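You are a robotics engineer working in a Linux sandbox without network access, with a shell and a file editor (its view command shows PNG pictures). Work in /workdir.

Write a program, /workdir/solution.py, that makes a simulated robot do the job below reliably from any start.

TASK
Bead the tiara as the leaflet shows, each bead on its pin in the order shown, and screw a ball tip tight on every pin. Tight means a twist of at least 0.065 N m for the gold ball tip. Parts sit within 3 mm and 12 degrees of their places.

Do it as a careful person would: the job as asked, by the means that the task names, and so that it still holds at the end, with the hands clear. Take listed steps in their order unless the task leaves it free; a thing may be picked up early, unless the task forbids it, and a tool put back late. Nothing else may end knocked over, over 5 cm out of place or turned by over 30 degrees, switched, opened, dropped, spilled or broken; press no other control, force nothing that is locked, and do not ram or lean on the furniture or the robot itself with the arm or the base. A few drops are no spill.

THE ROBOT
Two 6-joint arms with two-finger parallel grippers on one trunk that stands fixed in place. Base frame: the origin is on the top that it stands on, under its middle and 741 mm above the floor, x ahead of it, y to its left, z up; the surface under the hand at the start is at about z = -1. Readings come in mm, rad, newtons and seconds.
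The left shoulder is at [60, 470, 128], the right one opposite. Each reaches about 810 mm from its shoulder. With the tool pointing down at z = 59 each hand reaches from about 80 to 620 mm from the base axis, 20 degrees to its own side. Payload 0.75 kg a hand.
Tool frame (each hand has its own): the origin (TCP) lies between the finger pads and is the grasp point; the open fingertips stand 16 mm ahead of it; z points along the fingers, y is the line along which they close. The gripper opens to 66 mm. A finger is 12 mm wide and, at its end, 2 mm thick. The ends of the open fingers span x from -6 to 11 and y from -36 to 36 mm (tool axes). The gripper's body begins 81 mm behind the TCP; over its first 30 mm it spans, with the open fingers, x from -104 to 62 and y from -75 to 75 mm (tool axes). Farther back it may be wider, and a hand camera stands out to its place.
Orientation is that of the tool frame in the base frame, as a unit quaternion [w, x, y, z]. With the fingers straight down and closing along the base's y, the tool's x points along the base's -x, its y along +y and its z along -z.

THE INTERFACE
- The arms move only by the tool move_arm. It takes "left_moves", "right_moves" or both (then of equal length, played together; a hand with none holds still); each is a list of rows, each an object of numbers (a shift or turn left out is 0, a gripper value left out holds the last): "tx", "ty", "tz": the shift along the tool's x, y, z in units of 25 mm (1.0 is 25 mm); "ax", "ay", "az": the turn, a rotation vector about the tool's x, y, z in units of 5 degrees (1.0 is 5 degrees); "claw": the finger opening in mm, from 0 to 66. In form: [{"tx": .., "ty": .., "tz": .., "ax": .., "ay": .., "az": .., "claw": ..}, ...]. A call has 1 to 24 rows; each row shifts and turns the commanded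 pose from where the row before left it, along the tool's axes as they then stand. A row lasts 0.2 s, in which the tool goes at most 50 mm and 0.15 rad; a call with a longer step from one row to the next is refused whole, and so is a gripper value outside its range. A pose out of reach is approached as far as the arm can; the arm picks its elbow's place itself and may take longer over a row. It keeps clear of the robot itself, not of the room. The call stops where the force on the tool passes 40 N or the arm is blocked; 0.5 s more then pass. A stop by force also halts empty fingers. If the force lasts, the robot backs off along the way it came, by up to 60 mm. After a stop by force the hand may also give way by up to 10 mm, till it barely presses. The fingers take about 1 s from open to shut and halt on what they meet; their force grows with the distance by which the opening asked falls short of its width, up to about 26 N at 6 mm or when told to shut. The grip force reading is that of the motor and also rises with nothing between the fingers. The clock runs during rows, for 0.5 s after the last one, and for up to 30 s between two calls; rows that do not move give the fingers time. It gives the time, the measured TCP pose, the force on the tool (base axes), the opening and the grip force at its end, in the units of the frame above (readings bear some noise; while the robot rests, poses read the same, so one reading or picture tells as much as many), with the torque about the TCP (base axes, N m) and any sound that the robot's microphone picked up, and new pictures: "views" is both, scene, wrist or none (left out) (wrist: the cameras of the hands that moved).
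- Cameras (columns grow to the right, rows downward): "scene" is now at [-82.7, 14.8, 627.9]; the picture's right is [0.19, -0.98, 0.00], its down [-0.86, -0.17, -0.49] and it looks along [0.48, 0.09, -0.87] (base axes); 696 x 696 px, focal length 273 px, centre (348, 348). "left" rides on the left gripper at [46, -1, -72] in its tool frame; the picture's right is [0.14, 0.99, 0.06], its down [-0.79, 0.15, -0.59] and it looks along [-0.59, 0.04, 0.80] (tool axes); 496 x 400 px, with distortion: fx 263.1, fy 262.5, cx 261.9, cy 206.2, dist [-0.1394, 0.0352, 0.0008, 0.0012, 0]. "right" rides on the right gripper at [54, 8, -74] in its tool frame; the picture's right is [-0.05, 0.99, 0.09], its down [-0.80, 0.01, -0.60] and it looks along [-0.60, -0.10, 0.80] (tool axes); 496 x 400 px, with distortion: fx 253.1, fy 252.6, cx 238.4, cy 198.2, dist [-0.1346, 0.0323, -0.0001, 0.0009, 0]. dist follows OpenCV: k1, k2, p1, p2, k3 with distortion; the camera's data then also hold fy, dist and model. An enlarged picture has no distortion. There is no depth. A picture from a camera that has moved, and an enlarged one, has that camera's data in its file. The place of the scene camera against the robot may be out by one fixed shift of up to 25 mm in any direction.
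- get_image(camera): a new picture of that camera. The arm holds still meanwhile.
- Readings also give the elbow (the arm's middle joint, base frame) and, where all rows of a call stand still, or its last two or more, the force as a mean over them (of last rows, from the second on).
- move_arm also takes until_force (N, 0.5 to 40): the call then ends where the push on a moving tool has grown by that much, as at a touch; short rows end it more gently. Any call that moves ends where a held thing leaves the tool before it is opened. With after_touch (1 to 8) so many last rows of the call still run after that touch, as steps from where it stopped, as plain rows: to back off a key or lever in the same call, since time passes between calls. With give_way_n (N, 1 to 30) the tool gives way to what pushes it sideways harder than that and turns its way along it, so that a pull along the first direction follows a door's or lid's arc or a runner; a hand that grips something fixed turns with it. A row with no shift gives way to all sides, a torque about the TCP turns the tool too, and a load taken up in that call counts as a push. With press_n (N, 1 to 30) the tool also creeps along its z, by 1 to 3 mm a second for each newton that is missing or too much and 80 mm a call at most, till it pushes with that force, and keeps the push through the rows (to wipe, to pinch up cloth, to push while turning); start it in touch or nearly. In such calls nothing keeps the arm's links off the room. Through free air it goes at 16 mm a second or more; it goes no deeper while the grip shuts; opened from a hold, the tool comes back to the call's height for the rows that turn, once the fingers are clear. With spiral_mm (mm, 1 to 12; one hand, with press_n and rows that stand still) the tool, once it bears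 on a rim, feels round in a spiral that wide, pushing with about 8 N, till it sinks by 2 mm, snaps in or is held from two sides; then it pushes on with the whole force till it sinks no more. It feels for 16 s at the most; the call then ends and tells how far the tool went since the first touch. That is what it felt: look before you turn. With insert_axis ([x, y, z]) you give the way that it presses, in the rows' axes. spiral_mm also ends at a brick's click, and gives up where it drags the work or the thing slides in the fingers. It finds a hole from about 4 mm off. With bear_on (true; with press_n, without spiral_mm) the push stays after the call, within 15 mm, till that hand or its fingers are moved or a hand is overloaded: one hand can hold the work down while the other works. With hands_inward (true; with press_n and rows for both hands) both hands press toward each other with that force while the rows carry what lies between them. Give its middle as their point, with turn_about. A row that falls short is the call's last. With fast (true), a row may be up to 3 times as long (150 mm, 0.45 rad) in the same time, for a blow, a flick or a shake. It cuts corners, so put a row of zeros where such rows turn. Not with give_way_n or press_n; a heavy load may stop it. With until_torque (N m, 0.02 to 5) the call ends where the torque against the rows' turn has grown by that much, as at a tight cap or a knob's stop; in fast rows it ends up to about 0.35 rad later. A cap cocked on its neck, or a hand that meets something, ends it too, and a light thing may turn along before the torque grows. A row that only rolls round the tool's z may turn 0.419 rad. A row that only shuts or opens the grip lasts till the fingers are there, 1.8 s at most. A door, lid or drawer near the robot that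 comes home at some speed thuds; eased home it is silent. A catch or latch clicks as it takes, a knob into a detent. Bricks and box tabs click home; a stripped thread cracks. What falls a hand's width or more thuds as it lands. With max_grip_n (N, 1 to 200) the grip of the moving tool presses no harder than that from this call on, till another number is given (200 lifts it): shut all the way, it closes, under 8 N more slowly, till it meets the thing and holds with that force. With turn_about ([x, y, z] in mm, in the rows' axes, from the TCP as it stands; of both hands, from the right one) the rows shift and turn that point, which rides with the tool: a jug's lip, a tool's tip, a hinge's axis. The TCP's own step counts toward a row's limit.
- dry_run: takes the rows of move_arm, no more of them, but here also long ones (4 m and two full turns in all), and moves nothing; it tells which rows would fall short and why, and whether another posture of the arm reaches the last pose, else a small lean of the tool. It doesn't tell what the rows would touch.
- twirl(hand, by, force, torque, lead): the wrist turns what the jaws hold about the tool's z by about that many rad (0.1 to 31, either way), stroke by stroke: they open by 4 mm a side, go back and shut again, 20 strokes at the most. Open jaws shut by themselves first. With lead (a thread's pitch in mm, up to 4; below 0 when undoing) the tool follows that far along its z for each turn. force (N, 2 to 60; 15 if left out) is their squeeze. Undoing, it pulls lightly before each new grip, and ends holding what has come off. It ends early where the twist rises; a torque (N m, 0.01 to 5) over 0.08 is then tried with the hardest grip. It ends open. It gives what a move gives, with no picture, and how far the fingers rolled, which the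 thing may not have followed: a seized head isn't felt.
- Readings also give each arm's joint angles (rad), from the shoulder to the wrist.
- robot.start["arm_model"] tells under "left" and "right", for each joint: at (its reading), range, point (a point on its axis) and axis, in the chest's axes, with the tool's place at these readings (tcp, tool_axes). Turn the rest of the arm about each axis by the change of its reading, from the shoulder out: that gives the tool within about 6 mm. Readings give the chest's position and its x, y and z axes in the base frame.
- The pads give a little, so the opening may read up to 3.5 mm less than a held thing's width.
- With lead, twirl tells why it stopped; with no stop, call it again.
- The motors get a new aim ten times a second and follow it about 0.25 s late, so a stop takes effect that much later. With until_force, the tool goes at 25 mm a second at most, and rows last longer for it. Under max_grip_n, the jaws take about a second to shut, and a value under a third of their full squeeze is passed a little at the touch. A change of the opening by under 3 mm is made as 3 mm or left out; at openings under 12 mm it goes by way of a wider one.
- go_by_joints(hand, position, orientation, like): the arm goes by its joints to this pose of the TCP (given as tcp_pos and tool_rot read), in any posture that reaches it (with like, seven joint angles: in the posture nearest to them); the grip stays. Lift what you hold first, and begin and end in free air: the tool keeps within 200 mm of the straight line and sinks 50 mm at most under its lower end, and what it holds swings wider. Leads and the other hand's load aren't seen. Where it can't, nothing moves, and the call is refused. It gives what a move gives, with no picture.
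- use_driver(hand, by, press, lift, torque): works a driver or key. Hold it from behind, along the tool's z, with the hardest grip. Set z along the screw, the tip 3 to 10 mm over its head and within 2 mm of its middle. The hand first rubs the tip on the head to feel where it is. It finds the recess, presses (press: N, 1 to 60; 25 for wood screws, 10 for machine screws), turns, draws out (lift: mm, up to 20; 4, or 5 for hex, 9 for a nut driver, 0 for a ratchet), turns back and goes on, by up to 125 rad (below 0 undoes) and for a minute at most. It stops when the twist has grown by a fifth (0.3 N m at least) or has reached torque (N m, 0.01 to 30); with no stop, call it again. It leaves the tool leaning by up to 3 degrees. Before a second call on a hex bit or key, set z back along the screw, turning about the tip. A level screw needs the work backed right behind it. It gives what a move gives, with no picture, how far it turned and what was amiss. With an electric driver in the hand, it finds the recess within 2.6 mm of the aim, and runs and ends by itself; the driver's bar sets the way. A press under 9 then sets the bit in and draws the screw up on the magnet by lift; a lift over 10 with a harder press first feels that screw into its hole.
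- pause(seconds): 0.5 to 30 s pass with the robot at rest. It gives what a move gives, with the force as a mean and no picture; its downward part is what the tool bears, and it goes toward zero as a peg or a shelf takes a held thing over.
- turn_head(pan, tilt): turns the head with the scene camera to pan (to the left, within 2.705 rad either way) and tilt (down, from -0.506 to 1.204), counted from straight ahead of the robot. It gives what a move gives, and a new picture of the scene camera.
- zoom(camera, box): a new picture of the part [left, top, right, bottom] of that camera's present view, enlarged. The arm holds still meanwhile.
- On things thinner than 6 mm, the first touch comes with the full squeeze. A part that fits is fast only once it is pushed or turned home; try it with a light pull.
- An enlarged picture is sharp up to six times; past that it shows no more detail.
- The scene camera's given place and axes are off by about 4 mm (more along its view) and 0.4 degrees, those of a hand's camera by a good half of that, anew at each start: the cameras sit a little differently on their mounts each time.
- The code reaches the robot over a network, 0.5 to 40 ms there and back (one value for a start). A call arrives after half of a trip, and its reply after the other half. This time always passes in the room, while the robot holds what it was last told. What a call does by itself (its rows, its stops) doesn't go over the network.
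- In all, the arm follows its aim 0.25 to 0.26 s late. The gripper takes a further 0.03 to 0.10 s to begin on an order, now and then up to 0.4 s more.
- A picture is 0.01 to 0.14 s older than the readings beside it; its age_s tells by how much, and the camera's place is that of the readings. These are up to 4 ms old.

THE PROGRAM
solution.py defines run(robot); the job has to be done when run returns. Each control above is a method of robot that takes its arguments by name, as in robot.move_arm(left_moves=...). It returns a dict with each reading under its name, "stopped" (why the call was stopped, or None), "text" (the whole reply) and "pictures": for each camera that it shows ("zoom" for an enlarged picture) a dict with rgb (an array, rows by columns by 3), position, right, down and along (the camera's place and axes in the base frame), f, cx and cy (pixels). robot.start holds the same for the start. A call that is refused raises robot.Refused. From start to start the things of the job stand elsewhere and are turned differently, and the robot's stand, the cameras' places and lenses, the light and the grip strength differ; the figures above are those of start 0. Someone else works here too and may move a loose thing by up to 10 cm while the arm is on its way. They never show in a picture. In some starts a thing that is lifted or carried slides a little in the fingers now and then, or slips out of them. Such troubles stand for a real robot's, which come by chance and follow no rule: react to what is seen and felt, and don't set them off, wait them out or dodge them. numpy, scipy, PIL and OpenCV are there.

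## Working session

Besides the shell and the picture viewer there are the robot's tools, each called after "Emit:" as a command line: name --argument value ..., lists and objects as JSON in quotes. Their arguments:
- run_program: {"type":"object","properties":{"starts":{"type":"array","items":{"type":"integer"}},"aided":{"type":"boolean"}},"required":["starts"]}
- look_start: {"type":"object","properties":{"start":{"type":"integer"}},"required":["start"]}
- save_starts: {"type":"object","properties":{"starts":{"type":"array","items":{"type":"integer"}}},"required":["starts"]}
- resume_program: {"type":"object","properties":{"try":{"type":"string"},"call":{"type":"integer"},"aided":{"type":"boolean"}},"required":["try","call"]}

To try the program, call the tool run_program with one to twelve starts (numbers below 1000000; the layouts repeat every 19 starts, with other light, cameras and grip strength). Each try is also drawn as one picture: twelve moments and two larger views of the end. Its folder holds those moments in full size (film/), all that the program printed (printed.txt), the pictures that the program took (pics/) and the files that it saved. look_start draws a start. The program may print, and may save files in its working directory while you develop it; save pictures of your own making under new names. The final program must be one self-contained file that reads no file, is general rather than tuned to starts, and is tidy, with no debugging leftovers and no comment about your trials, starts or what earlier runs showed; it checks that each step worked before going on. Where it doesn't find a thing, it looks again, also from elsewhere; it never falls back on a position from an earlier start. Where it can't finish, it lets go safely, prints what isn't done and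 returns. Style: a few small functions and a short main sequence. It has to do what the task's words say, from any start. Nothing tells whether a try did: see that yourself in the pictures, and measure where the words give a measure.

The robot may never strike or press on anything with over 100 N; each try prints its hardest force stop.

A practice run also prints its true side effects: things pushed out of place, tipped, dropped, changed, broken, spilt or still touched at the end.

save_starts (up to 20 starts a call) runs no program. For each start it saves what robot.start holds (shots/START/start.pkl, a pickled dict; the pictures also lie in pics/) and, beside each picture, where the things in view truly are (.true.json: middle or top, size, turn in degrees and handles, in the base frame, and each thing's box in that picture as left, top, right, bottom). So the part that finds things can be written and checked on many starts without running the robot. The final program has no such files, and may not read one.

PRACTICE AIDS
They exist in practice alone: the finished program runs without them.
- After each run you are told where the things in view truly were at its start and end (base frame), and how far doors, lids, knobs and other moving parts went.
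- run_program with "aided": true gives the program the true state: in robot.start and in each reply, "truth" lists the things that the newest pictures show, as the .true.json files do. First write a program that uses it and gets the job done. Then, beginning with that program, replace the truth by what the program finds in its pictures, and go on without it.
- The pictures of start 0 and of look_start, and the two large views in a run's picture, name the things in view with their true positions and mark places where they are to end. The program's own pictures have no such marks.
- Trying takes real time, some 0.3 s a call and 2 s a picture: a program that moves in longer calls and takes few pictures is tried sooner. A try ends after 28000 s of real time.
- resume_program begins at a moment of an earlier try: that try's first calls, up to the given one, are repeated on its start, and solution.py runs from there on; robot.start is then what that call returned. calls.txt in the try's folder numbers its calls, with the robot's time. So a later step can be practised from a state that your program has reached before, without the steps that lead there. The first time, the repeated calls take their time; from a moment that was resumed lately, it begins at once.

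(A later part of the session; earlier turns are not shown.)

```bash
cd /workdir && cat s1.txt; cat s2.txt; cat sim.py; wc -l src/*.py; cat b.sh
```

```text
== layout 0 [357.02  44.61   9.68] 1.01 16 61
Traceback (most recent call last):
  File "/workdir/sim.py", line 85, in <module>
    G['mount'](c,G['fetch'](c,c.kinds[k],pin),pin); G['finish'](c,pin)
                 ~~~~~~~~~~^^^^^^^^^^^^^^^^^^
  File "/workdir/src/h_mount.py", line 90, in fetch
    part = locate(cell, kind, cell.tiara.pose(pin.foot * [1, 8, 0]))
  File "/workdir/src/g_pick.py", line 97, in locate
    for part in suspects(cell, kind, near):
                ~~~~~~~~^^^^^^^^^^^^^^^^^^
  File "/workdir/src/g_pick.py", line 87, in suspects
    yield from filter(cell.bench.admit, cell.scan([kind], FAINT))
                                        ~~~~~~~~~^^^^^^^^^^^^^^^
  File "/workdir/src/f_cell.py", line 186, in scan
    self.check_tiara()
    ~~~~~~~~~~~~~~~~^^
  File "/workdir/src/f_cell.py", line 175, in check_tiara
    tiara, view = self.tiara, self.overlook(self.tiara.pose.p, 200)
                              ~~~~~~~~~~~~~^^^^^^^^^^^^^^^^^^^^^^^^
  File "/workdir/src/f_cell.py", line 52, in overlook
    return enlarge(self.robot, "scene", self.lens, self.head, np.array(point, float), radius)
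  File "/workdir/src/b_view.py", line 22, in enlarge
    x, y, depth = camera.inverse()(point)
                  ^^^^^^^^^^^^^^
AttributeError: 'NoneType' object has no attribute 'inverse'
== layout 9 [293.3  -67.83   5.02] 1.02 16 44
Traceback (most recent call last):
  File "/workdir/sim.py", line 85, in <module>
    G['mount'](c,G['fetch'](c,c.kinds[k],pin),pin); G['finish'](c,pin)
                 ~~~~~~~~~~^^^^^^^^^^^^^^^^^^
  File "/workdir/src/h_mount.py", line 90, in fetch
    part = locate(cell, kind, cell.tiara.pose(pin.foot * [1, 8, 0]))
  File "/workdir/src/g_pick.py", line 97, in locate
    for part in suspects(cell, kind, near):
                ~~~~~~~~^^^^^^^^^^^^^^^^^^
  File "/workdir/src/g_pick.py", line 87, in suspects
    yield from filter(cell.bench.admit, cell.scan([kind], FAINT))
                                        ~~~~~~~~~^^^^^^^^^^^^^^^
  File "/workdir/src/f_cell.py", line 186, in scan
    self.check_tiara()
    ~~~~~~~~~~~~~~~~^^
  File "/workdir/src/f_cell.py", line 175, in check_tiara
    tiara, view = self.tiara, self.overlook(self.tiara.pose.p, 200)
                              ~~~~~~~~~~~~~^^^^^^^^^^^^^^^^^^^^^^^^
  File "/workdir/src/f_cell.py", line 52, in overlook
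    return enlarge(self.robot, "scene", self.lens, self.head, np.array(point, float), radius)
  File "/workdir/src/b_view.py", line 22, in enlarge
    x, y, depth = camera.inverse()(point)
                  ^^^^^^^^^^^^^^
AttributeError: 'NoneType' object has no attribute 'inverse'
from data import *
import dev, io, contextlib
G=dev.__dict__
def kname(n): return {'gold ball tip':'ball tip'}.get(n, ' '.join(n.split()[-2:]))
def world(n):
    T,V,tr,shift,sh=setup(n)
    if not any('band' in t['name'] for t in tr):
        d=[np.array(t['centre'])-T.pose(np.array(p)*T.size) for t in tr for k,p in (('yellow',[-41,-236,6.5]),('green',[-101,236,8])) if k in t['name']]
        if d:
            d=np.mean(d,0)*[1,1,0]; T.pose=T.pose.moved(d); V['mid'].camera=V['mid'].camera.moved(d)
        else: print('no fix for',n)
    r=FakeRobot(f'/workdir/shots/{n}/start.pkl'); c=Cell(r)
    c.tiara.pose,c.tiara.size=T.pose,T.size; c.bench.kit=c.bench.home=T.pose; c.kinds={k:Kind(k,T.size) for k in KINDS}
    c.find_leaflet(V['mid']); parts=[]
    for t in tr:
        k=kname(t['name'])
        if k in KINDS:
            p=Part(c.kinds[k],t['centre']); R=np.array(t['axes']).T if 'axes' in t else None
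            tilt=np.radians(t.get('tilt',0) or 0); az=t['yaw']
            ax=R[:,2] if R is not None else level(az-90)*np.sin(tilt)+UP*np.cos(tilt)
            if p.kind.is_bead and ax[2]<0: ax=-ax
            if ax[2]<.99: p.pose.R=standing(ax)
            dz=p.pose.p[2]-p.kind.depth(ax)-T.pose.p[2]; p.pose.p[2]=T.pose.p[2]+min((0,-11.5*T.size,12*T.size),key=lambda z:abs(z-dz))+p.kind.depth(ax); parts.append(p)
    c.bench.loose=parts
    for a in c.arms: a.q=a.aim=a.park
    return c
def mixed(seed):
    rng=np.random.default_rng(seed); c=world(seed%19); T=c.tiara; f='pics/kitparts.pkl'
    if not os.path.exists(f):
        pts=[]
        for n in range(19):
            w=world(n); pts+=[(p.kind.name,w.tiara.pose.inverse()(p.pose.p)/w.tiara.size,p.pose.axis[2]) for p in w.bench.loose if p.kind.name[0] not in 'gy']
        pickle.dump(pts,open(f,'wb'))
    pts=pickle.load(open(f,'rb')); done=[p for p in c.bench.loose if p.kind.name[0] in 'gy']
    for p in [p for p in c.bench.loose if p not in done]:
        while True:
            xy=T.pose(pts[rng.integers(len(pts))][1]*T.size*[1,rng.choice([1,-1]),1]+rng.normal(0,4,3)); az=rng.choice([q[2] for q in pts if q[0]==p.kind.name]); ax=level(rng.uniform(0,360))*np.sqrt(max(1-az**2,0))+UP*az
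            xy=c.bench.floor(xy)+UP*p.kind.depth(ax); o=c.bench.slabs(xy)[0]
            if c.bench.is_open(xy) and xy[0]>20 and not 0<o[1]<p.kind.reach and o[2]>16 and all(length((xy-q.pose.p)[:2])>30 for q in done) and c.bench.gaps(xy[None],c.bench.MOUNTS)[4,0]>p.kind.reach and length(c.bench.MOUNTS[1::2,:2]-xy[:2]).min()>140 and length(xy[:2])>70: break
        p.pose=Pose(xy,standing(ax) if az<.99 else np.eye(3)); done.append(p)
    return c
LOG=[]
def f_follow(s,path,speed=200,opening=None,touching=False):
    s.q=s.aim=path[-1]
    if opening is not None: s.opening=opening
def f_grip(s,o): s.opening=o if o else CUR[0].radius*2-1
def f_roll(s,by,**k): s.q=s.q+np.eye(6)[5]*by*s.chain.sense; return by,False
CUR=[None]
Arm.follow=f_follow; Arm.grip=f_grip; Arm.roll=f_roll; Arm.look=lambda *a:None
def f_watch(c,a,p): p.sightings.append(0); p.lead=p.likeness=1; CUR[0]=p.kind; return True
G['watch']=f_watch; G['follow_held']=lambda *a:1; G['follow_bead']=G['follow_thread']=G['follow_tiara']=lambda *a:1; G['sight_top']=lambda c,a,pin:c.tiara.seat(pin,len(pin.stack)-1)
G["SURVEY"]=Cell.survey; Cell.survey=lambda s:None
def f_start(c,a,pin,m): return True
G['start_thread']=f_start
def f_tighten(c,pin):
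    k,seat=pin.stack[-1],c.tiara.seat(pin,len(pin.stack)-1); a=min(c.arms,key=lambda a:length(a.tool.p-seat)); LOG.append(f"arc{np.degrees(G['strokes'](c,a,pin,seat,k)[0][2]):.0f}")
G['tighten']=f_tighten
_take=G['take']
def f_take(c,a,p,pose,o):
    (cl,m)=a.cloud(o); gap=(c.bench.gaps(pose(cl),c.bench.columns(p))-m).min(1); gap=np.sort(gap)[:2]; gap=gap[0] if gap[0]<0 else gap[1]
    r=_take(c,a,p,pose,o); LOG.append(f"{a.side[0].upper()}{'X' if a.held.crosswise else ''}{tilt_of(a.held.pose.axis):.0f}({gap:.0f}{'n' if o<2*p.kind.radius+8 else ''})"); return r
G['take']=f_take
_sd=G['set_down']
def f_sd(c,a):
    h=a.held; hp=h.pose; _rise=a.rise; ax=[]
    def rise(x): ax.append((a.tool*hp).axis); _rise(x)
    a.rise=rise; _sd(c,a); p=c.bench.loose[-1]; del a.rise; lean=np.degrees(angle(ax[0],UP)); LOG.append(f"down[{p.pose.p[0]:.0f},{p.pose.p[1]:.0f},{p.pose.p[2]-c.tiara.pose.p[2]:.0f};{lean:.0f}]")
    if lean>25: p.pose.R=standing(ax[0])
G['set_down']=f_sd
_sf=Bench.route
def f_route(s,arm,goal):
    p=_sf(s,arm,goal)
    if p is None or sys._getframe(1).f_code.co_name=='can_go': return p
    sf=s.shortfall(arm,[arm.q]+p)
    if sf>0 or len(p)>3: LOG.append(f'<sf{sf:.0f},{len(p)}>')
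    return p
Bench.route=f_route
if __name__=='__main__':
  for n in map(int,sys.argv[1:]):
    c=world(n) if n<19 else mixed(n); t0=time.time(); print('== layout',n,c.tiara.pose.p,round(c.tiara.size,2),len(c.bench.loose),len(c.bench.clearings(c.arms,None)))
    out=[]
    for name,k in STEPS:
        pin=next(p for p in c.tiara.pins if p.name==name); LOG.clear(); t1=time.time()
        try:
            G['mount'](c,G['fetch'](c,c.kinds[k],pin),pin); G['finish'](c,pin)
        except Setback as e:
            LOG.append('!!!!! '+str(e))
            for a in c.arms: a.held=None; a.q=a.park
        out.append(f"{k[:4]}:{' '.join(LOG)}"+(f" {time.time()-t1:.0f}s" if time.time()-t1>8 else ''))
    print(' | '.join(out)); print('time',round(time.time()-t0),flush=True)
   94 src/a_geom.py
  134 src/b_view.py
  257 src/c_things.py
  179 src/d_arm.py
  128 src/e_bench.py
  196 src/f_cell.py
  208 src/g_pick.py
  258 src/h_mount.py
   67 src/i_main.py
 1521 total
#!/bin/bash
cd /workdir; cat src/*.py "$@" > solution.py; python3 -c "exec(compile(open('solution.py').read(),'solution.py','exec'))" && wc -l solution.py
```

```bash
cd /workdir && cat src/h_mount.py src/i_main.py
```

```text
# ---------------------------------------------------------------- threading and screwing

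SNUG, TIGHT = 0.055, 0.075  # N m: the twist by which a ball tip's seat is felt, and the one that it has to withstand there
RECOIL = 0.4  # rad that a hand may swing back after a stop on twist; a last plain turn makes up for it
STANDOFF = 19
POOR_SIGHT = (-90, -25, 25, 90), (45, 0, 0, 12)  # tilts of the tool, and the cost of the view that each gives of a pin


def follow_tiara(cell, view):
    """Bring the tiara's pose up to date by a close view; tells whether enough of it is seen."""
    tiara, scale = cell.tiara, view.px_per_mm(cell.tiara.pose.p + UP * 30)
    now = Pose([*tiara.pose.p[:2], cell.bench.board.p[2]], turn(UP * rotvec(tiara.pose.R)[2]))
    pose, share = best(view.fit(tiara, start, scale * np.array([2, 1.5, 1, 0.7, 0.6]), [3, 3, 1.2, 0.002, 0.002, 0.03])
                       for start in (now, view.align(tiara, now, 8)))
    if share > 0.3:
        tiara.pose = pose
    return share > 0.3


def top_in(view, cell, arm, pin, reach):
    """Where the uppermost part on a pin shows, within a reach of its place; None if it is not there."""
    kind, seat = pin.stack[-1], cell.tiara.seat(pin, len(pin.stack) - 1)
    pose, share = best(kind.fit(view, start, [3, 3, 0.1], 0.01) for start in (Pose(seat), view.align(kind, Pose(seat), reach)))
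    coloured = kind.colour_shows(view, view.project(pose.p), view.px_per_mm(seat), arm.grey, expected=True)
    if coloured and share > (0.3 if kind.is_bead else 0.38) or kind.glares(view, pose) and share > 0.4:
        return pose.p


def follow_bead(cell, arm, pin, view):
    """Bring the tiara's pose up to date by the last bead on a pin; tells whether one is seen."""
    bead = top_in(view, cell, arm, pin, 11) if pin.stack else None
    if bead is not None:
        cell.tiara.pull(pin, bead)
    return bead is not None


def follow_thread(cell, pin, view):
    """Bring the tiara's pose up to date by the thread of a pin; tells whether that is seen."""
    tiara, thread = cell.tiara, Thread(cell.tiara.size)
    start = view.align(thread, Pose(tiara.end(pin)), 2.5)
    pose, share = view.fit(thread, start, view.px_per_mm(start.p) * np.array([0.7, 0.5, 0.4]), [1, 1] + [0.001] * 4)
    seen = share > 0.3 and view.sample(view.hidden, view.project(pose(thread.solid))).mean() <= 60
    if seen:
        tiara.pull(pin, pose.p)
    return seen


def strokes(cell, arm, pin, seat, kind):
    """Each clear screwing stroke round a pin, as its cost, the tool's axes at its start and its angle; best first."""
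    ways = cell.bench.stances(arm, Pose(seat), 0, SCREW_GRIP - UP * (THREAD_RUN - pin.sunk), span(kind), pin, STANDOFF + 3)
    ways = sorted(((arm.chain.inverse(pose)[5] * arm.chain.sense, cost, pose) for cost, pose in ways), key=first)
    return sorted(((0.2 * max(cost for _, cost, _ in ways[i:j + 1]) - min(end[0] - start[0], 4.5) + 0.01 * (j - i), start[2].R, end[0] - start[0])
                   for i, start in enumerate(ways) for j, end in enumerate(ways)
                   if j > i + 1 and end[0] - start[0] < (j - i + 0.5) * np.radians(15)), key=first)


def mounting(cell, arm, pin, held, slip=0):
    """The axes with which a tool can put a held part on a pin, and the angle that it is free to roll from there; or None."""
    kind, tilt = held.kind, tilt_of(held.pose.axis) + slip
    seat = cell.tiara.seat(pin, len(pin.stack), kind)
    if held.crosswise or not kind.is_bead and abs(tilt) > 5:
        return None
    if not kind.is_bead:
        return next(((R, arc) for _, R, arc in strokes(cell, arm, pin, seat, kind)), None)
    rise = cell.tiara.end(pin)[2] + kind.height / 2 + STANDOFF - seat[2]
    return next(((pose.R, 0) for _, pose in cell.bench.stances(arm, Pose(seat), tilt, held.pose.p, span(kind), pin, rise)), None)


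def plan(cell, part, pin):
    """Arm, pose and opening for taking a part, and whether it can then go straight to its pin; roomy grips come first."""
    kind, spots, upright = part.kind, cell.bench.clearings(cell.arms, part), part.pose.axis[2] > 0.9
    for slack, leeway in ((9, 0), (5, 0), (5, 3), (5, 8)):
        grips = list(holds(cell, part, range(-90, 91, 6) if kind.is_bead else range(-138, 139, 6), slack, leeway))
        grips += [] if upright else sorted(crosswise_holds(cell, part, slack, leeway), key=first)[:6]
        ways = [(cost + LEANS[lean], lean, grip) for cost, *grip in grips for lean in LEANS]
        if upright or kind.is_long:
            ways += [(cost + np.interp(tilt_of(Held(part, grip[1]).pose.axis), *POOR_SIGHT), "pin", grip) for cost, *grip in grips]
        for _, end, (arm, pose, opening) in sorted(ways, key=first):
            held = Held(part, pose)
            onward = all(mounting(cell, arm, pin, held, slip) for slip in (0, -3, 3)) if end == "pin" else placing(cell, arm, held, end, spots)
            if onward and cell.can_go(arm, pose.moved(UP * HOVER)):
                return arm, pose, opening, end == "pin"
    raise Setback(f"no hand can take the {kind.name}")


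def fetch(cell, kind, pin):
    """Get a part into a hand that can put it on a pin, setting it upright or handing it over on the way if need be."""
    part = locate(cell, kind, cell.tiara.pose(pin.foot * [1, 8, 0]))
    for _ in range(7):
        arm, pose, opening, direct = plan(cell, part, pin)
        try:
            taken = take(cell, arm, part, pose, opening)
        except Setback:
            cell.bench.shunned.append(pose)
            raise
        if taken and direct:
            return arm
        if taken:
            set_down(cell, arm)
            part = locate(cell, kind, cell.bench.loose[-1].pose.p)
    raise Setback(f"the {kind.name} cannot be brought to the {pin.name} pin")


def engagement(cell, arm, pin):
    """How far a pin's end has gone into the held part."""
    return cell.tiara.end(pin)[2] + arm.held.kind.height / 2 - arm.tool(arm.held.pose.p)[2]


def take_aim(cell, arm, pin):
    """Hover over a pin and see just where its end and the held part are; gives the angle that the hand is free to roll."""
    tiara, held, kind = cell.tiara, arm.held, arm.held.kind
    for _ in range(4):
        (R, arc), axis, end = mounting(cell, arm, pin, held) or (None, None), held.pose.axis, tiara.end(pin)
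        if R is None:
            raise Setback(f"the {kind.name} is held badly for the {pin.name} pin")
        cell.go(arm, Pose(end + UP * (kind.height / 2 + STANDOFF) - R @ held.pose.p, R))
        view = arm.look(end + UP * 4, 45 if kind.is_bead else 24)
        follow_held(arm, view)
        band_seen, bead_seen = kind.is_bead and follow_tiara(cell, view), follow_bead(cell, arm, pin, view)
        if not (band_seen or bead_seen):
            raise Setback(f"the {pin.name} pin is not where it was")
        thread_seen = bead_seen and follow_thread(cell, pin, view)
        if (kind.is_bead or thread_seen) and angle(axis, held.pose.axis) < 0.12 and length(tiara.end(pin) - end) < 5:
            return arc
    raise Setback(f"the end of the {pin.name} pin is not seen well")


def enter(cell, arm, pin, nudge):
    """Lower the held part onto the end of a pin; gives the tool's pose for the moment they meet."""
    held = arm.held
    R = turn(np.cross(arm.tool.R @ held.pose.axis, UP)) @ arm.tool.R
    meeting = Pose(cell.tiara.end(pin) + UP * held.kind.height / 2 + nudge * unit(np.cross(R[:, 1], UP)) - R @ held.pose.p, R)
    for _ in range(3):
        for height in (10, 5.5, 3.5, 2):
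            arm.glide(meeting.moved(UP * height))
        if length((arm.tool.p - meeting.p)[:2]) < 1.7:
            break
    arm.glide(meeting.moved(UP * -5.5), touching=True)
    return meeting


def slide_home(cell, arm, pin, meeting):
    """Lower a bead down its pin as far as it goes freely; tells whether the pin is well inside it."""
    kind = arm.held.kind
    way = cell.tiara.end(pin)[2] + kind.height / 2 - cell.tiara.seat(pin, len(pin.stack), kind)[2] - 1.5
    for asked, further in ((5.5, 10), (10, 16), (16, way)):
        if asked < way and engagement(cell, arm, pin) > asked - 3.5:
            arm.glide(meeting.moved(UP * -min(further, way)), touching=True)
    return engagement(cell, arm, pin) > 8


def sight_gap(cell, arm, pin):
    """How far apart the middles of the held ball tip and of the bead under it look, in mm."""
    view, seat = arm.look(cell.tiara.end(pin), 24), cell.tiara.seat(pin, len(pin.stack) - 1)
    follow_held(arm, view)
    tip = arm.tool(arm.held.pose.p)
    lift = tip - cell.tiara.seat(pin, len(pin.stack), arm.held.kind)
    pose, _ = best(pin.stack[-1].fit(view, Pose(start), [2] * 3, 0.02) for start in (seat, seat + lift))
    return length(view.project(tip) - view.project(pose.p)) / view.px_per_mm(tip)


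def start_thread(cell, arm, pin, arc):
    """Give a ball tip its first turn and a light pull; let it go if it stays on, else turn it back. Tells which it was."""
    stroke, _ = arm.roll(min(arc, 1.3), until_torque=TIGHT)
    down, gap = arm.tool, sight_gap(cell, arm, pin)
    arm.glide(down.moved(UP * 6 - 1.2 * down.R[:, 0]))
    stays_on = sight_gap(cell, arm, pin) < gap + 1.9
    arm.glide(down, touching=True)
    if stays_on:
        arm.grip(span(arm.held.kind))
    arm.roll(-stroke)
    return stays_on


def mount(cell, arm, pin):
    """Put the held part on a pin and let it go."""
    kind = arm.held.kind
    for nudge in (0, 0, -1.2, 1.2):
        arc = take_aim(cell, arm, pin)
        meeting = enter(cell, arm, pin, nudge)
        if slide_home(cell, arm, pin, meeting) if kind.is_bead else start_thread(cell, arm, pin, arc):
            arm.grip(span(kind))
            arm.held = None
            pin.stack.append(kind)
            return
        arm.rise(engagement(cell, arm, pin) + 8)
    raise Setback(f"the {kind.name} does not go onto the {pin.name} pin")


def sight_top(cell, arm, pin):
    return top_in(arm.look(cell.tiara.seat(pin, len(pin.stack) - 1), 22), cell, arm, pin, 7)


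def is_on(cell, pin):
    """Whether the uppermost part that is thought to be on a pin is seen there from one of two sides."""
    seat = cell.tiara.seat(pin, len(pin.stack) - 1)
    return any(sight_top(cell, arm, pin) is not None for arm in circle(cell, seat, pin, 2))


def straddle(cell, arm, pin, R):
    """Centre the open fingers on the ball tip of a pin."""
    tiara, place = cell.tiara, len(pin.stack) - 1
    seen = sight_top(cell, arm, pin)
    if seen is None:
        raise Setback(f"the ball tip is not seen on the {pin.name} pin")
    tiara.pull(pin, seen)
    goal = Pose(tiara.seat(pin, place) - R @ SCREW_GRIP, R)
    for _ in range(3):
        if length((goal.p - arm.tool.p) @ R / [1.0, 1.5, 1.1]) > 1 or angle(R[:, 0], arm.tool.R[:, 0]) > 0.1:
            arm.glide(goal)


def twist_tip(cell, arm, pin, R, arc, torque):
    """Give the ball tip of a pin one stroke and come back with open fingers; tells whether it withstood the torque."""
    kind = pin.stack[-1]
    straddle(cell, arm, pin, R)
    arm.grip(0)
    if arm.opening < 2 * kind.radius - 5:
        raise Setback(f"no ball tip is felt on the {pin.name} pin")
    stroke, stopped = arm.roll(arc, until_torque=torque)
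    withstood = stopped and abs(arm.opening - 2 * kind.radius + 1) < 2.5
    if withstood:
        stroke += arm.roll(min(RECOIL, arc - stroke))[0]
    arm.grip(span(kind))
    arm.roll(-stroke)
    pin.sunk = min(pin.sunk + PITCH * stroke / (2 * np.pi), THREAD_RUN)
    return withstood


def tighten(cell, pin):
    """Screw the ball tip of a pin down to its seat, and go on in short strokes till it has withstood the full twist thrice."""
    kind, seat = pin.stack[-1], cell.tiara.seat(pin, len(pin.stack) - 1)
    ways = [(cost + length(arm.tool.p - seat), arm, R, arc) for arm in cell.arms for cost, R, arc in strokes(cell, arm, pin, seat, kind)[:1]]
    if not ways:
        raise Setback(f"no hand can turn the ball tip of the {pin.name} pin")
    (_, arm, R, arc), stops = min(ways, key=first), 0
    if length(arm.tool.p - seat) > 18:
        cell.go(arm, Pose(seat + UP * HOVER - R @ SCREW_GRIP, R), span(kind))
        straddle(cell, arm, pin, R)
    if not any(twist_tip(cell, arm, pin, R, arc, SNUG) for _ in range(4 + int(9 * np.pi / arc))):
        raise Setback(f"the ball tip of the {pin.name} pin does not come to its seat")
    pin.sunk = THREAD_RUN
    for _ in range(10):
        stops += twist_tip(cell, arm, pin, R, min(arc, 0.95), TIGHT)
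        if stops == 3:
            return
    raise Setback(f"the ball tip of the {pin.name} pin does not get tight")


def withdraw(cell, arm):
    """Lift a hand straight up till it is clear of the floor and of any pin under it."""
    at = arm.tool.p
    tops = [end[2] + 30 for end in map(cell.tiara.end, cell.tiara.pins) if length((end - at)[:2]) < 25]
    height = max([cell.bench.floor(at)[2] + 35, *tops]) - at[2]
    if height > 3:
        arm.rise(height)


# ---------------------------------------------------------------- the job

STEPS = [("centre", "purple bead"), ("left outer", "blue bead"), ("left inner", "red bead"), ("right inner", "red bead"), ("right outer", "blue bead"),
         ("right inner", "white bead"), ("centre", "white bead"), ("left inner", "white bead"), ("centre", "red bead"), ("centre", "blue bead"),
         ("left inner", "ball tip"), ("right inner", "ball tip"), ("right outer", "ball tip"), ("left outer", "ball tip"), ("centre", "ball tip")]


def let_go(cell):
    """Get both hands empty and clear of the work."""
    for arm in cell.arms:
        if arm.held and arm.opening < 2 * arm.held.kind.radius - 5:
            arm.held = None
        if not arm.held and arm.opening < 20:
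            arm.grip(23)
        withdraw(cell, arm)
        if arm.held:
            set_down(cell, arm)
    cell.park(cell.arms)


def finish(cell, pin):
    """Check the bead just put on a pin, or tighten its ball tip; then lift the hand clear."""
    arm = min(cell.arms, key=lambda arm: length(arm.tool.p - cell.tiara.end(pin)))
    if not pin.stack[-1].is_bead:
        tighten(cell, pin)
    elif sight_top(cell, arm, pin) is None:
        raise Setback(f"the {pin.stack[-1].name} is not seen on the {pin.name} pin")
    for arm in cell.arms:
        withdraw(cell, arm)


def do_step(cell, pin, kind):
    """Put a part on a pin for good; after a setback, look afresh and try again."""
    below, offered, cell.bench.shunned = list(pin.stack), False, []
    for attempt in range(8):
        try:
            if attempt:
                let_go(cell)
                pin.stack = below + [kind] * offered
                cell.survey()
            if not (offered and is_on(cell, pin)):
                pin.stack, pin.sunk = list(below), 0.0
                arm, offered = fetch(cell, kind, pin), True
                mount(cell, arm, pin)
            return finish(cell, pin)
        except (Setback, cell.robot.Refused) as setback:
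            print(f"{kind.name} for the {pin.name} pin: {setback}")
    raise Setback("it was tried too often")


def run(robot):
    cell, left = Cell(robot), list(STEPS)
    try:
        cell.get_ready()
        while left:
            name, kind = left[0]
            do_step(cell, next(pin for pin in cell.tiara.pins if pin.name == name), cell.kinds[kind])
            left.pop(0)
    except (Setback, robot.Refused) as setback:
        print(f"Stopped: {setback}")
    try:
        let_go(cell)
    except (Setback, robot.Refused) as setback:
        print(f"The hands are not put away: {setback}")
    print("Not done: " + ", ".join(f"{kind} on the {name} pin" for name, kind in left) if left else "The tiara is finished.")
```

```bash
cd /workdir && cat src/g_pick.py src/d_arm.py
```

```text
# ---------------------------------------------------------------- picking up and setting down

SCREW_GRIP = np.array([1.0, 0, 7.8])  # as deep in the fingers as a ball tip can be while they stay clear of the bead under it
LEANS = {0: 8, 8: 10, 16: 13, None: 30}  # the cost of setting a part down at each lean (degrees), or just as it lay


class Held(Part):
    """A part as it sits in the fingers of a tool that takes it at a pose: they centre it, and square it if they can."""

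    def __init__(self, part, tool):
        inside = tool.inverse() * part.pose
        axis = inside.axis * (-1 if part.kind.is_bead and inside.axis[2] > 0 else 1)
        super().__init__(part.kind, inside.p * [1, 0, 1])
        self.crosswise, self.tilt_as_taken = abs(axis[1]) > 0.35, tilt_of(tool.R[2])
        self.pose.R = inside.R if self.crosswise else pointing_down(0, tilt_of(axis)).T


def pinch(part, slant):
    """Where the middle of a part is to sit in the axes of a tool that is so many degrees off the vertical."""
    below = (part.kind.depth(part.pose.axis) - 2 - 4 * np.sin(np.radians(slant))) / np.cos(np.radians(min(slant, 70)))
    return np.array([3.3 if part.kind.is_bead or slant > 3 else SCREW_GRIP[0], 0, np.clip(15 - below, 9, 12)])


def span(kind):
    """The opening with which the fingers come and go."""
    return 2 * kind.radius + 9


def tilt_of(axis):
    """The tilt in degrees that a tool needs to have an axis, given in its own axes, upright."""
    return np.degrees(np.arctan2(axis[0], -axis[2]))


def watch(cell, arm, part):
    """Take a close view of a loose part and learn from it; tells whether it is there."""
    view, at = arm.look(part.pose.p, 30), part.pose.p
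    pixels = [pixel for _, pixel, other in cell.parts_in(view, at, arm.grey, [part.kind], expected=True) if length(other.pose.p - at) < 25]
    if part.kind.colour_shows(view, view.project(at), view.px_per_mm(at), arm.grey, expected=True):
        pixels.append(view.project(at))
    return part.learn(view, pixels)


def lookouts(cell, point, gap, subject):
    """The handier arm that can look at a point from a gap beyond its fingers, with cost and pose of each way to do it."""
    for arm in sorted(cell.arms, key=lambda arm: length(arm.chain.shoulder - point) - 60 * (abs(arm.q - arm.park).max() > 0.06)):
        ways = [(cost + abs(tilt + 15) / 15, pose) for tilt in (-30, -15, 0, 38)
                for cost, pose in cell.bench.stances(arm, Pose(point), tilt, np.array([3.3, 0, gap]), 45, subject, rise=0)]
        if ways:
            return arm, sorted(ways, key=first)
    return None, []


def circle(cell, point, subject, count, gap=68):
    """Take a hand to so many lookouts on different sides of a point, one after the other."""
    (arm, ways), rays = lookouts(cell, point, gap, subject), []
    ways = [(cost, pose, unit(point - pose(arm.eye.p))) for cost, pose in ways]
    while ways and len(rays) < count:
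        ways.sort(key=lambda way: way[0] + sum(15 * max(0.8 - angle(way[2], other), 0) for other in rays))
        _, pose, ray = ways.pop(0)
        if cell.gets_to(arm, pose, 45):
            rays.append(ray)
            yield arm


def inspect(cell, part):
    """Look at a part from several sides, till it is clear how it lies; tells whether it is there."""
    part.sightings, part.shares, misses = [], [], 0
    good = 0.62 if part.kind.is_white else 0.52  # where colour tells little, the shape has to tell more
    for arm in circle(cell, part.pose.p, part, 5):
        misses += not watch(cell, arm, part)
        if sum(share > good for share in part.shares) > 1 and part.lead > 0.2 or misses > 1 + len(part.shares):
            break
    return len(part.shares) > 1 and max(part.shares) > good and cell.bench.is_open(part.pose.p)


def suspects(cell, kind, near):
    """Parts of a kind: those known, those that the head sees anew, their look-alikes, faint ones, then those that the hands' cameras find."""
    for again in (False, True):
        if again:
            cell.survey()
        yield from sorted((part for part in cell.bench.loose if part.kind is kind), key=lambda part: length(part.pose.p - near))
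    for part in [part for part in cell.bench.loose if part.kind.tint == kind.tint]:
        part.kind = kind
        yield part
    yield from filter(cell.bench.admit, cell.scan([kind], FAINT))
    for point in sorted(product(range(50, 540, 120), range(-420, 421, 120), [0]), key=lambda point: length(point - cell.tiara.pose.p)):
        point = cell.bench.floor(np.array(point, float))
        for arm in circle(cell, point, None, 1, gap=150):
            found = cell.parts_in(arm.look(point, 105), point, arm.grey, [kind], expected=True, least=0.25)
            yield from filter(cell.bench.admit, [part for _, _, part in found])


def locate(cell, kind, near):
    """A loose part of a kind, with its pose known from close by."""
    for part in suspects(cell, kind, near):
        if not inspect(cell, part):
            cell.bench.loose.remove(part)
            continue
        part.kind = max((alike for alike in cell.kinds.values() if alike.tint == kind.tint),
                        key=lambda alike: part.poll(alike)[1].max() + 0.1 * (alike is kind))
        if part.kind is kind:
            return part
    raise Setback(f"no {kind.name} is found")


def holds(cell, part, tilts, slack=9, leeway=0):
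    """Cost, arm, pose and opening of ways to take a part so that its axis has one of the tilts against the tool."""
    kind, opening = part.kind, 2 * part.kind.radius + slack
    sites = [part.pose] + [Pose(part.pose.p, standing(-part.pose.axis))] * kind.is_bead
    for arm, site, tilt in product(cell.arms, sites, tilts):
        point = pinch(part, abs(abs(tilt) - np.degrees(angle(site.axis, UP))))
        for cost, pose in cell.bench.stances(arm, site, tilt, point, opening, part, leeway=leeway)[:1]:
            yield cost + abs(tilt) / 15, arm, pose, opening


def crosswise_holds(cell, part, slack, leeway):
    """The same for taking a lying part by its ends, or askew."""
    opening = 2 * part.kind.reach + slack + 1
    for arm, tilt in product(cell.arms, (0, 12, -12, 24, -24, 36, -36)):
        for cost, pose in cell.bench.stances(arm, Pose(part.pose.p), tilt, pinch(part, abs(tilt)), opening, part, leeway=leeway):
            along = abs(pose.R[:, 1] @ part.pose.axis)
            if along > 0.4:
                yield cost + abs(tilt) / 15 + 20 * (1 - along), arm, pose, opening


def descend(cell, arm, pose):
    """Lower a tool to a pose at the floor; one that it does not get to is not tried again."""
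    arm.glide(pose.moved(UP * 8))
    arm.glide(pose, touching=True)
    if length(arm.tool.p - pose.p) > 7:
        cell.bench.shunned.append(pose)
        raise Setback(f"the {arm.side} hand does not get down")


def take(cell, arm, part, pose, opening):
    """Pick a part up with the tool at about the given pose; tells whether it lay as planned and was taken."""
    planned, kind = part.pose, part.kind
    cell.go(arm, pose.moved(UP * HOVER), opening)
    if not watch(cell, arm, part) or length(part.pose.p - planned.p) > 10:
        raise Setback(f"the {kind.name} is not where it was seen")
    agreement = part.pose.axis @ planned.axis
    if (abs(agreement) if kind.is_bead else agreement) < np.cos(0.17) or length(part.pose.p - planned.p) > 4:
        return False
    descend(cell, arm, pose.moved(part.pose.p - planned.p))
    arm.grip(0)
    arm.held = Held(part, arm.tool)
    cell.bench.loose.remove(part)
    arm.rise(HOVER)
    check_hold(arm)
    return True


def check_hold(arm):
    kind = arm.held.kind
    if arm.opening < 2 * kind.radius - 5:
        arm.held = None
        raise Setback(f"the {kind.name} is not in the fingers")


def follow_held(arm, view):
    """Bring the pose of the held part in the fingers up to date, and mark it as hiding."""
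    check_hold(arm)
    kind, tool = arm.held.kind, arm.tool
    now, doubts = tool * arm.held.pose, ([1, 0.7, 1.5], 0.06 if kind.is_bead else 0.01)
    pose, share = best(kind.fit(view, start, *doubts) for start in (now, view.align(kind, now, 5, np.array([UP, tool.R[:, 1] * 0.2]))))
    fits = [(pose, share + 0.2)] + [kind.fit(view, pose.moved(0, tool.R[:, 1] * slip), *doubts) for slip in (-0.45, -0.22, 0.22, 0.45)]
    pose, share = best((pose, share + 0.3 * kind.marks_show(view, pose)) for pose, share in fits)
    if share > 0.5:
        arm.held.pose = tool.inverse() * pose
    view.hide([(tool * arm.held.pose)(kind.solid * 1.05)])


def headroom(held, R):
    """How high the middle of a held part is when it, or a fingertip before it, comes to the floor."""
    return UP * max(held.kind.depth(R @ held.pose.axis), 1 - ((Fingers.END - held.pose.p) @ R[2]).min())


def placing(cell, arm, held, lean, spots, handy=True):
    """A pose of the tool that has a held part at a lean on one of the spots, handy for the next grip; or None."""
    if held.crosswise and lean is not None:
        return None
    tilt = held.tilt_as_taken if lean is None else tilt_of(held.pose.axis) - np.sign(held.pose.axis[0]) * lean
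    middle = headroom(held, pointing_down(0, tilt))
    for spot in spots:
        for _, pose in cell.bench.stances(arm, Pose(spot + middle), tilt, held.pose.p, 2 * held.kind.reach + 9, held):
            lying = Part(held.kind, spot + middle)
            lying.pose.R = standing(pose.R @ held.pose.axis)
            if lean is not None or not handy or lying.pose.axis[2] < -0.7 or any(holds(cell, lying, (0, 54, -54, 66, -66))):
                return pose


def set_down(cell, arm):
    """Set the held part down where both hands can reach it, upright if that can be done."""
    part, spots = arm.held, cell.bench.clearings(cell.arms, None)
    poses = (placing(cell, arm, part, lean, spots, handy) for handy in (True, False) for lean in LEANS)
    pose = next(filter(None, poses), None)
    if pose is None:
        raise Setback(f"there is no place to set the {part.kind.name} down")
    cell.go(arm, pose.moved(UP * HOVER))
    follow_held(arm, arm.look(arm.tool(part.pose.p), 25))
    middle = pose(part.pose.p)
    descend(cell, arm, pose.moved(cell.bench.floor(middle) + headroom(part, pose.R) - middle))
    arm.grip(arm.opening + 10)
    arm.held = None
    cell.bench.loose.append(Part(part.kind, arm.tool(part.pose.p)))
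    arm.rise(HOVER)


# ---------------------------------------------------------------- the arms

SIX = [0, 1, 3, 4, 5, 6]  # which of the seven readings belong to real joints
PARK = {"left": (170, 390, 170), "right": (192, -445, 170)}
WAYPOINTS = np.array([(230, 200, 170), (130, 200, 170), (200, 280, 70)])


def from_pole(points):
    """The distance of points from the pole that carries the head."""
    return np.hypot(points[:, 0] + 0.13 * points[:, 2], points[:, 1]) - 42


class Chain:
    """Kinematics of one arm whose joints read short by the given offsets."""

    def __init__(self, start, side, offsets=0.0):
        model, chest = start["arm_model"][side], UP * start["chest position"][2]
        self.at, self.limits = np.array(model["at"])[SIX] - offsets, np.array(model["range"])[SIX]
        self.points, self.axes = np.array(model["point"])[SIX] + chest, unit(np.array(model["axis"])[SIX])
        self.tool = Pose(model["tcp"] + chest, turn(rotvec(np.array(model["tool_axes"]).T)))
        self.shoulder, self.sense = self.points[1], np.sign(self.axes[5] @ self.tool.axis)

    def forward(self, q):
        """The tool's pose and its Jacobian."""
        R, shift, axes, points = np.eye(3), np.zeros(3), [], []
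        for axis, point, change in zip(self.axes, self.points, q - self.at):
            axes.append(R @ axis)
            points.append(R @ point + shift)
            R = R @ turn(axis * change)
            shift = points[-1] - R @ point
        tool, axes = Pose(shift, R) * self.tool, np.array(axes)
        return tool, np.vstack([np.cross(axes, tool.p - np.array(points)).T, axes.T])

    def pose(self, q):
        return self.forward(q)[0]

    def elbow(self, q):
        swing, lean = (turn(axis * change) for axis, change in zip(self.axes[:2], q - self.at))
        return self.shoulder + swing @ lean @ (self.points[2] - self.shoulder)

    def inverse(self, goal, spare=0.0):
        """Joint angles for a pose of the tool, or None where it is not reached with so many rad to spare."""
        wrist, home = goal.p - goal.axis * length(self.tool.p - self.points[4]) - self.shoulder, self.points[4] - self.shoulder
        if not 200 < length(wrist) < 600:
            return None
        swing = (np.arctan2(wrist[1], wrist[0]) - np.arctan2(home[1], home[0])) * self.axes[0, 2]
        q = np.array([self.at[0] + swing, 0.2, 1.4, 0.0, 1.5, 0.0])
        between = self.pose(q).R.T @ goal.R
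        q[5] = np.arctan2(between[1, 0] - between[0, 1], between[0, 0] + between[1, 1]) * self.sense
        for _ in range(25):
            tool, J = self.forward(q)
            step = np.linalg.solve(J, np.r_[goal.p - tool.p, rotvec(goal.R @ tool.R.T)])
            q += step * min(1, 0.4 / (abs(step).max() + 1e-12))
            if abs(step).max() < 1e-4:
                q[5] = (q[5] + np.pi) % (2 * np.pi) - np.pi
                room = min(*q - self.limits[:, 0], *self.limits[:, 1] - q, q[2] - 0.48, 1.73 - abs(q[3]), q[4] - 0.27)
                forearm = np.linspace(self.elbow(q), self.shoulder + wrist, 20)
                return q if room > 0.05 + spare and from_pole(forearm).min() > 28 else None
        return None


class Arm:
    """One arm with its hand and camera; it moves along joint paths and allows for the joints' friction."""

    def __init__(self, robot, side):
        self.robot, self.side, self.lens = robot, side, robot.start["pictures"][side]
        self.nominal = self.chain = Chain(robot.start, side)
        self.read(robot.start)
        self.aim, self.eye, self.eye_share = self.q, self.tool.inverse() * camera_of(self.lens), 0.6
        self.held, self.grey, outward = None, np.zeros(2), [1, 1 if side == "left" else -1, 1]
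        self.park, *self.waypoints = (self.nominal.inverse(Pose(point, pointing_down(0))) for point in [PARK[side], *WAYPOINTS * outward])

    @property
    def tool(self):
        return self.chain.pose(self.q)

    def cloud(self, opening, laden=False):
        """Points on the hand in the tool's axes, and the margin that each needs."""
        fingers, across = Fingers(opening), np.linspace(0, 1, 3)[:, None, None]
        sections = np.array([fingers.cut(z) for z in range(15, -40, -5)])
        sections = (sections[:, :2].reshape(-1, 3) * across + sections[:, 2:].reshape(-1, 3) * (1 - across)).reshape(-1, 3)
        points = np.vstack([*fingers.both(sections), *fingers.both(block((-24, 32), (4, 28), (-36, -62), spacing=20)),
                            block((-24, 27), (-76, 76), (-64, -100), spacing=20), block((-104, -45), (-25, 25), (-86, -145), spacing=26),
                            self.eye(block((-14, 14), (-14, 14), (-28, 2), spacing=16)), block((-36, 36), (-36, 36), (-115, -235), spacing=40)])
        if laden and self.held:
            points = np.vstack([points, self.held.pose(self.held.kind.solid[::4])])
        return points, 0.5 + 0.07 * np.maximum(15 - points[:, 2], 0)

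    def raised(self, q, rise):
        """Joint angles with the hand higher by that much: straight up, or else swung up at the shoulder."""
        tool, J = self.chain.forward(q)
        above = self.chain.inverse(tool.moved(UP * rise))
        if above is not None and abs(above - q).max() < 1.2:
            return above
        return q + np.eye(6)[1] * rise * np.sign(J[2, 1]) / max(abs(J[2, 1]), 250)

    def read(self, reply):
        """Take the joint angles that agree best with all readings of a reply."""
        q = np.array(reply[self.side + "_joint angles"])[SIX]
        tool, J = self.nominal.forward(q)
        axes = Rotation.from_quat(np.roll(reply[self.side + "_tool_rot"], -1)).as_matrix()
        weight = 1 / np.repeat([0.15, 0.001], 3)
        miss = np.r_[reply[self.side + "_tcp_pos"] - tool.p, rotvec(axes @ tool.R.T)] * weight
        self.q = q + np.linalg.lstsq(np.vstack([J * weight[:, None], np.eye(6) / 0.0006]), np.r_[miss, np.zeros(6)], rcond=None)[0]
        self.opening, self.reply = reply[self.side + "_gripper_width"], reply

    def slack(self, q):
        """By how much the command has to lead each joint: its sag and its friction."""
        reach = length((self.nominal.pose(q).p - self.nominal.shoulder)[:2])
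        return np.array([0, 15 - 0.062 * reach, 0, 0, 0, 0]) / 1e3, np.array([1.2, 2.5 + 0.023 * reach, 6.5, 3.5, 2.5, 2]) / 1e3

    def rows(self, a, b, speed):
        """Rows of move_arm that take the command from joint angles a to b."""
        for count in range(1, 200):
            poses = [self.nominal.pose(q) for q in np.linspace(a, b, count + 1)]
            steps = [before.inverse() * after for before, after in zip(poses, poses[1:])]
            steps = np.array([np.r_[step.p / 25, np.degrees(rotvec(step.R)) / 5] for step in steps])
            if length(steps[:, :3]).max() * 25 < speed * 0.2 and length(steps[:, 3:]).max() < 1.6:
                break
        return [dict(zip(("tx", "ty", "tz", "ax", "ay", "az"), step.tolist())) for step in steps]

    def play(self, rows, **options):
        """Run rows; tells whether what they turn withstood them, so that the twist rose or the fingers slipped round it."""
        for i in range(0, len(rows), 24):
            self.read(self.robot.move_arm(**{self.side + "_moves": rows[i:i + 24]}, **options))
            if self.reply["stopped"]:
                self.aim = self.q
                if "until_torque" not in options or not any(why in self.reply["stopped"] for why in ("torque grew", "left the tool")):
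                    raise Setback(f"the {self.side} arm was {self.reply['stopped']}")
                return True
        return False

    def follow(self, path, speed=200, opening=None, touching=False):
        """Move through a list of joint angles; the fingers go to the given opening meanwhile."""
        before = last = self.q
        lag, rows = self.aim - self.q, []
        for goal in path:
            sag, friction = self.slack(goal)
            way = np.where(abs(goal - last) > 8e-4, np.sign(goal - last), 0)
            lag = np.where(way != 0, sag + way * friction, lag)
            for aim, pace in [(last + lag, 200)] * (speed < 100) + [(goal + lag, speed)]:
                rows, self.aim = rows + self.rows(self.aim, aim, pace), aim
            before, last = last, goal
        if opening is not None:
            rows[0]["claw"] = float(opening)
        self.play(rows + [{}])
        if not touching:
            likely = np.where((self.q - before) * way > 0.003, lag, np.clip(self.aim - self.q, sag - friction, sag + friction))
            self.aim = self.aim + (self.q + likely - self.aim) * (0.5 if speed < 100 else 0.9)

    def glide(self, goal, speed=50, **options):
        """Move the tool straight to a pose nearby."""
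        now = self.tool
        twist, count = rotvec(goal.R @ now.R.T), 1 + int(length(goal.p - now.p) / 40)
        path = [self.chain.inverse(now.moved((goal.p - now.p) * t, twist * t)) for t in np.arange(1, count + 1) / count]
        if any(q is None or abs(q[5] - self.q[5]) > np.pi for q in path):
            raise Setback(f"a pose is out of the {self.side} arm's reach")
        self.follow(path, speed, **options)

    def rise(self, height):
        self.glide(self.tool.moved(UP * height))

    def roll(self, by, **options):
        """Turn the hand about the tool's z; tells how far it got and whether it was withstood."""
        count, before = 1 + int(abs(by) / 0.28), self.q[5]
        self.aim = self.aim + np.eye(6)[5] * by * self.chain.sense
        stopped = self.play([{"az": float(np.degrees(by / count) / 5)}] * count, **options)
        return (self.q[5] - before) * self.chain.sense, stopped

    def grip(self, opening):
        self.play([{"claw": float(opening)}])

    def look(self, point, radius):
        """A view of what lies round a point, with the fingers marked as hiding."""
        view = enlarge(self.robot, self.side, self.lens, self.tool * self.eye, point, radius)
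        view.hide(self.tool(solid) for solid in Fingers(self.opening).solids())
        return view
```

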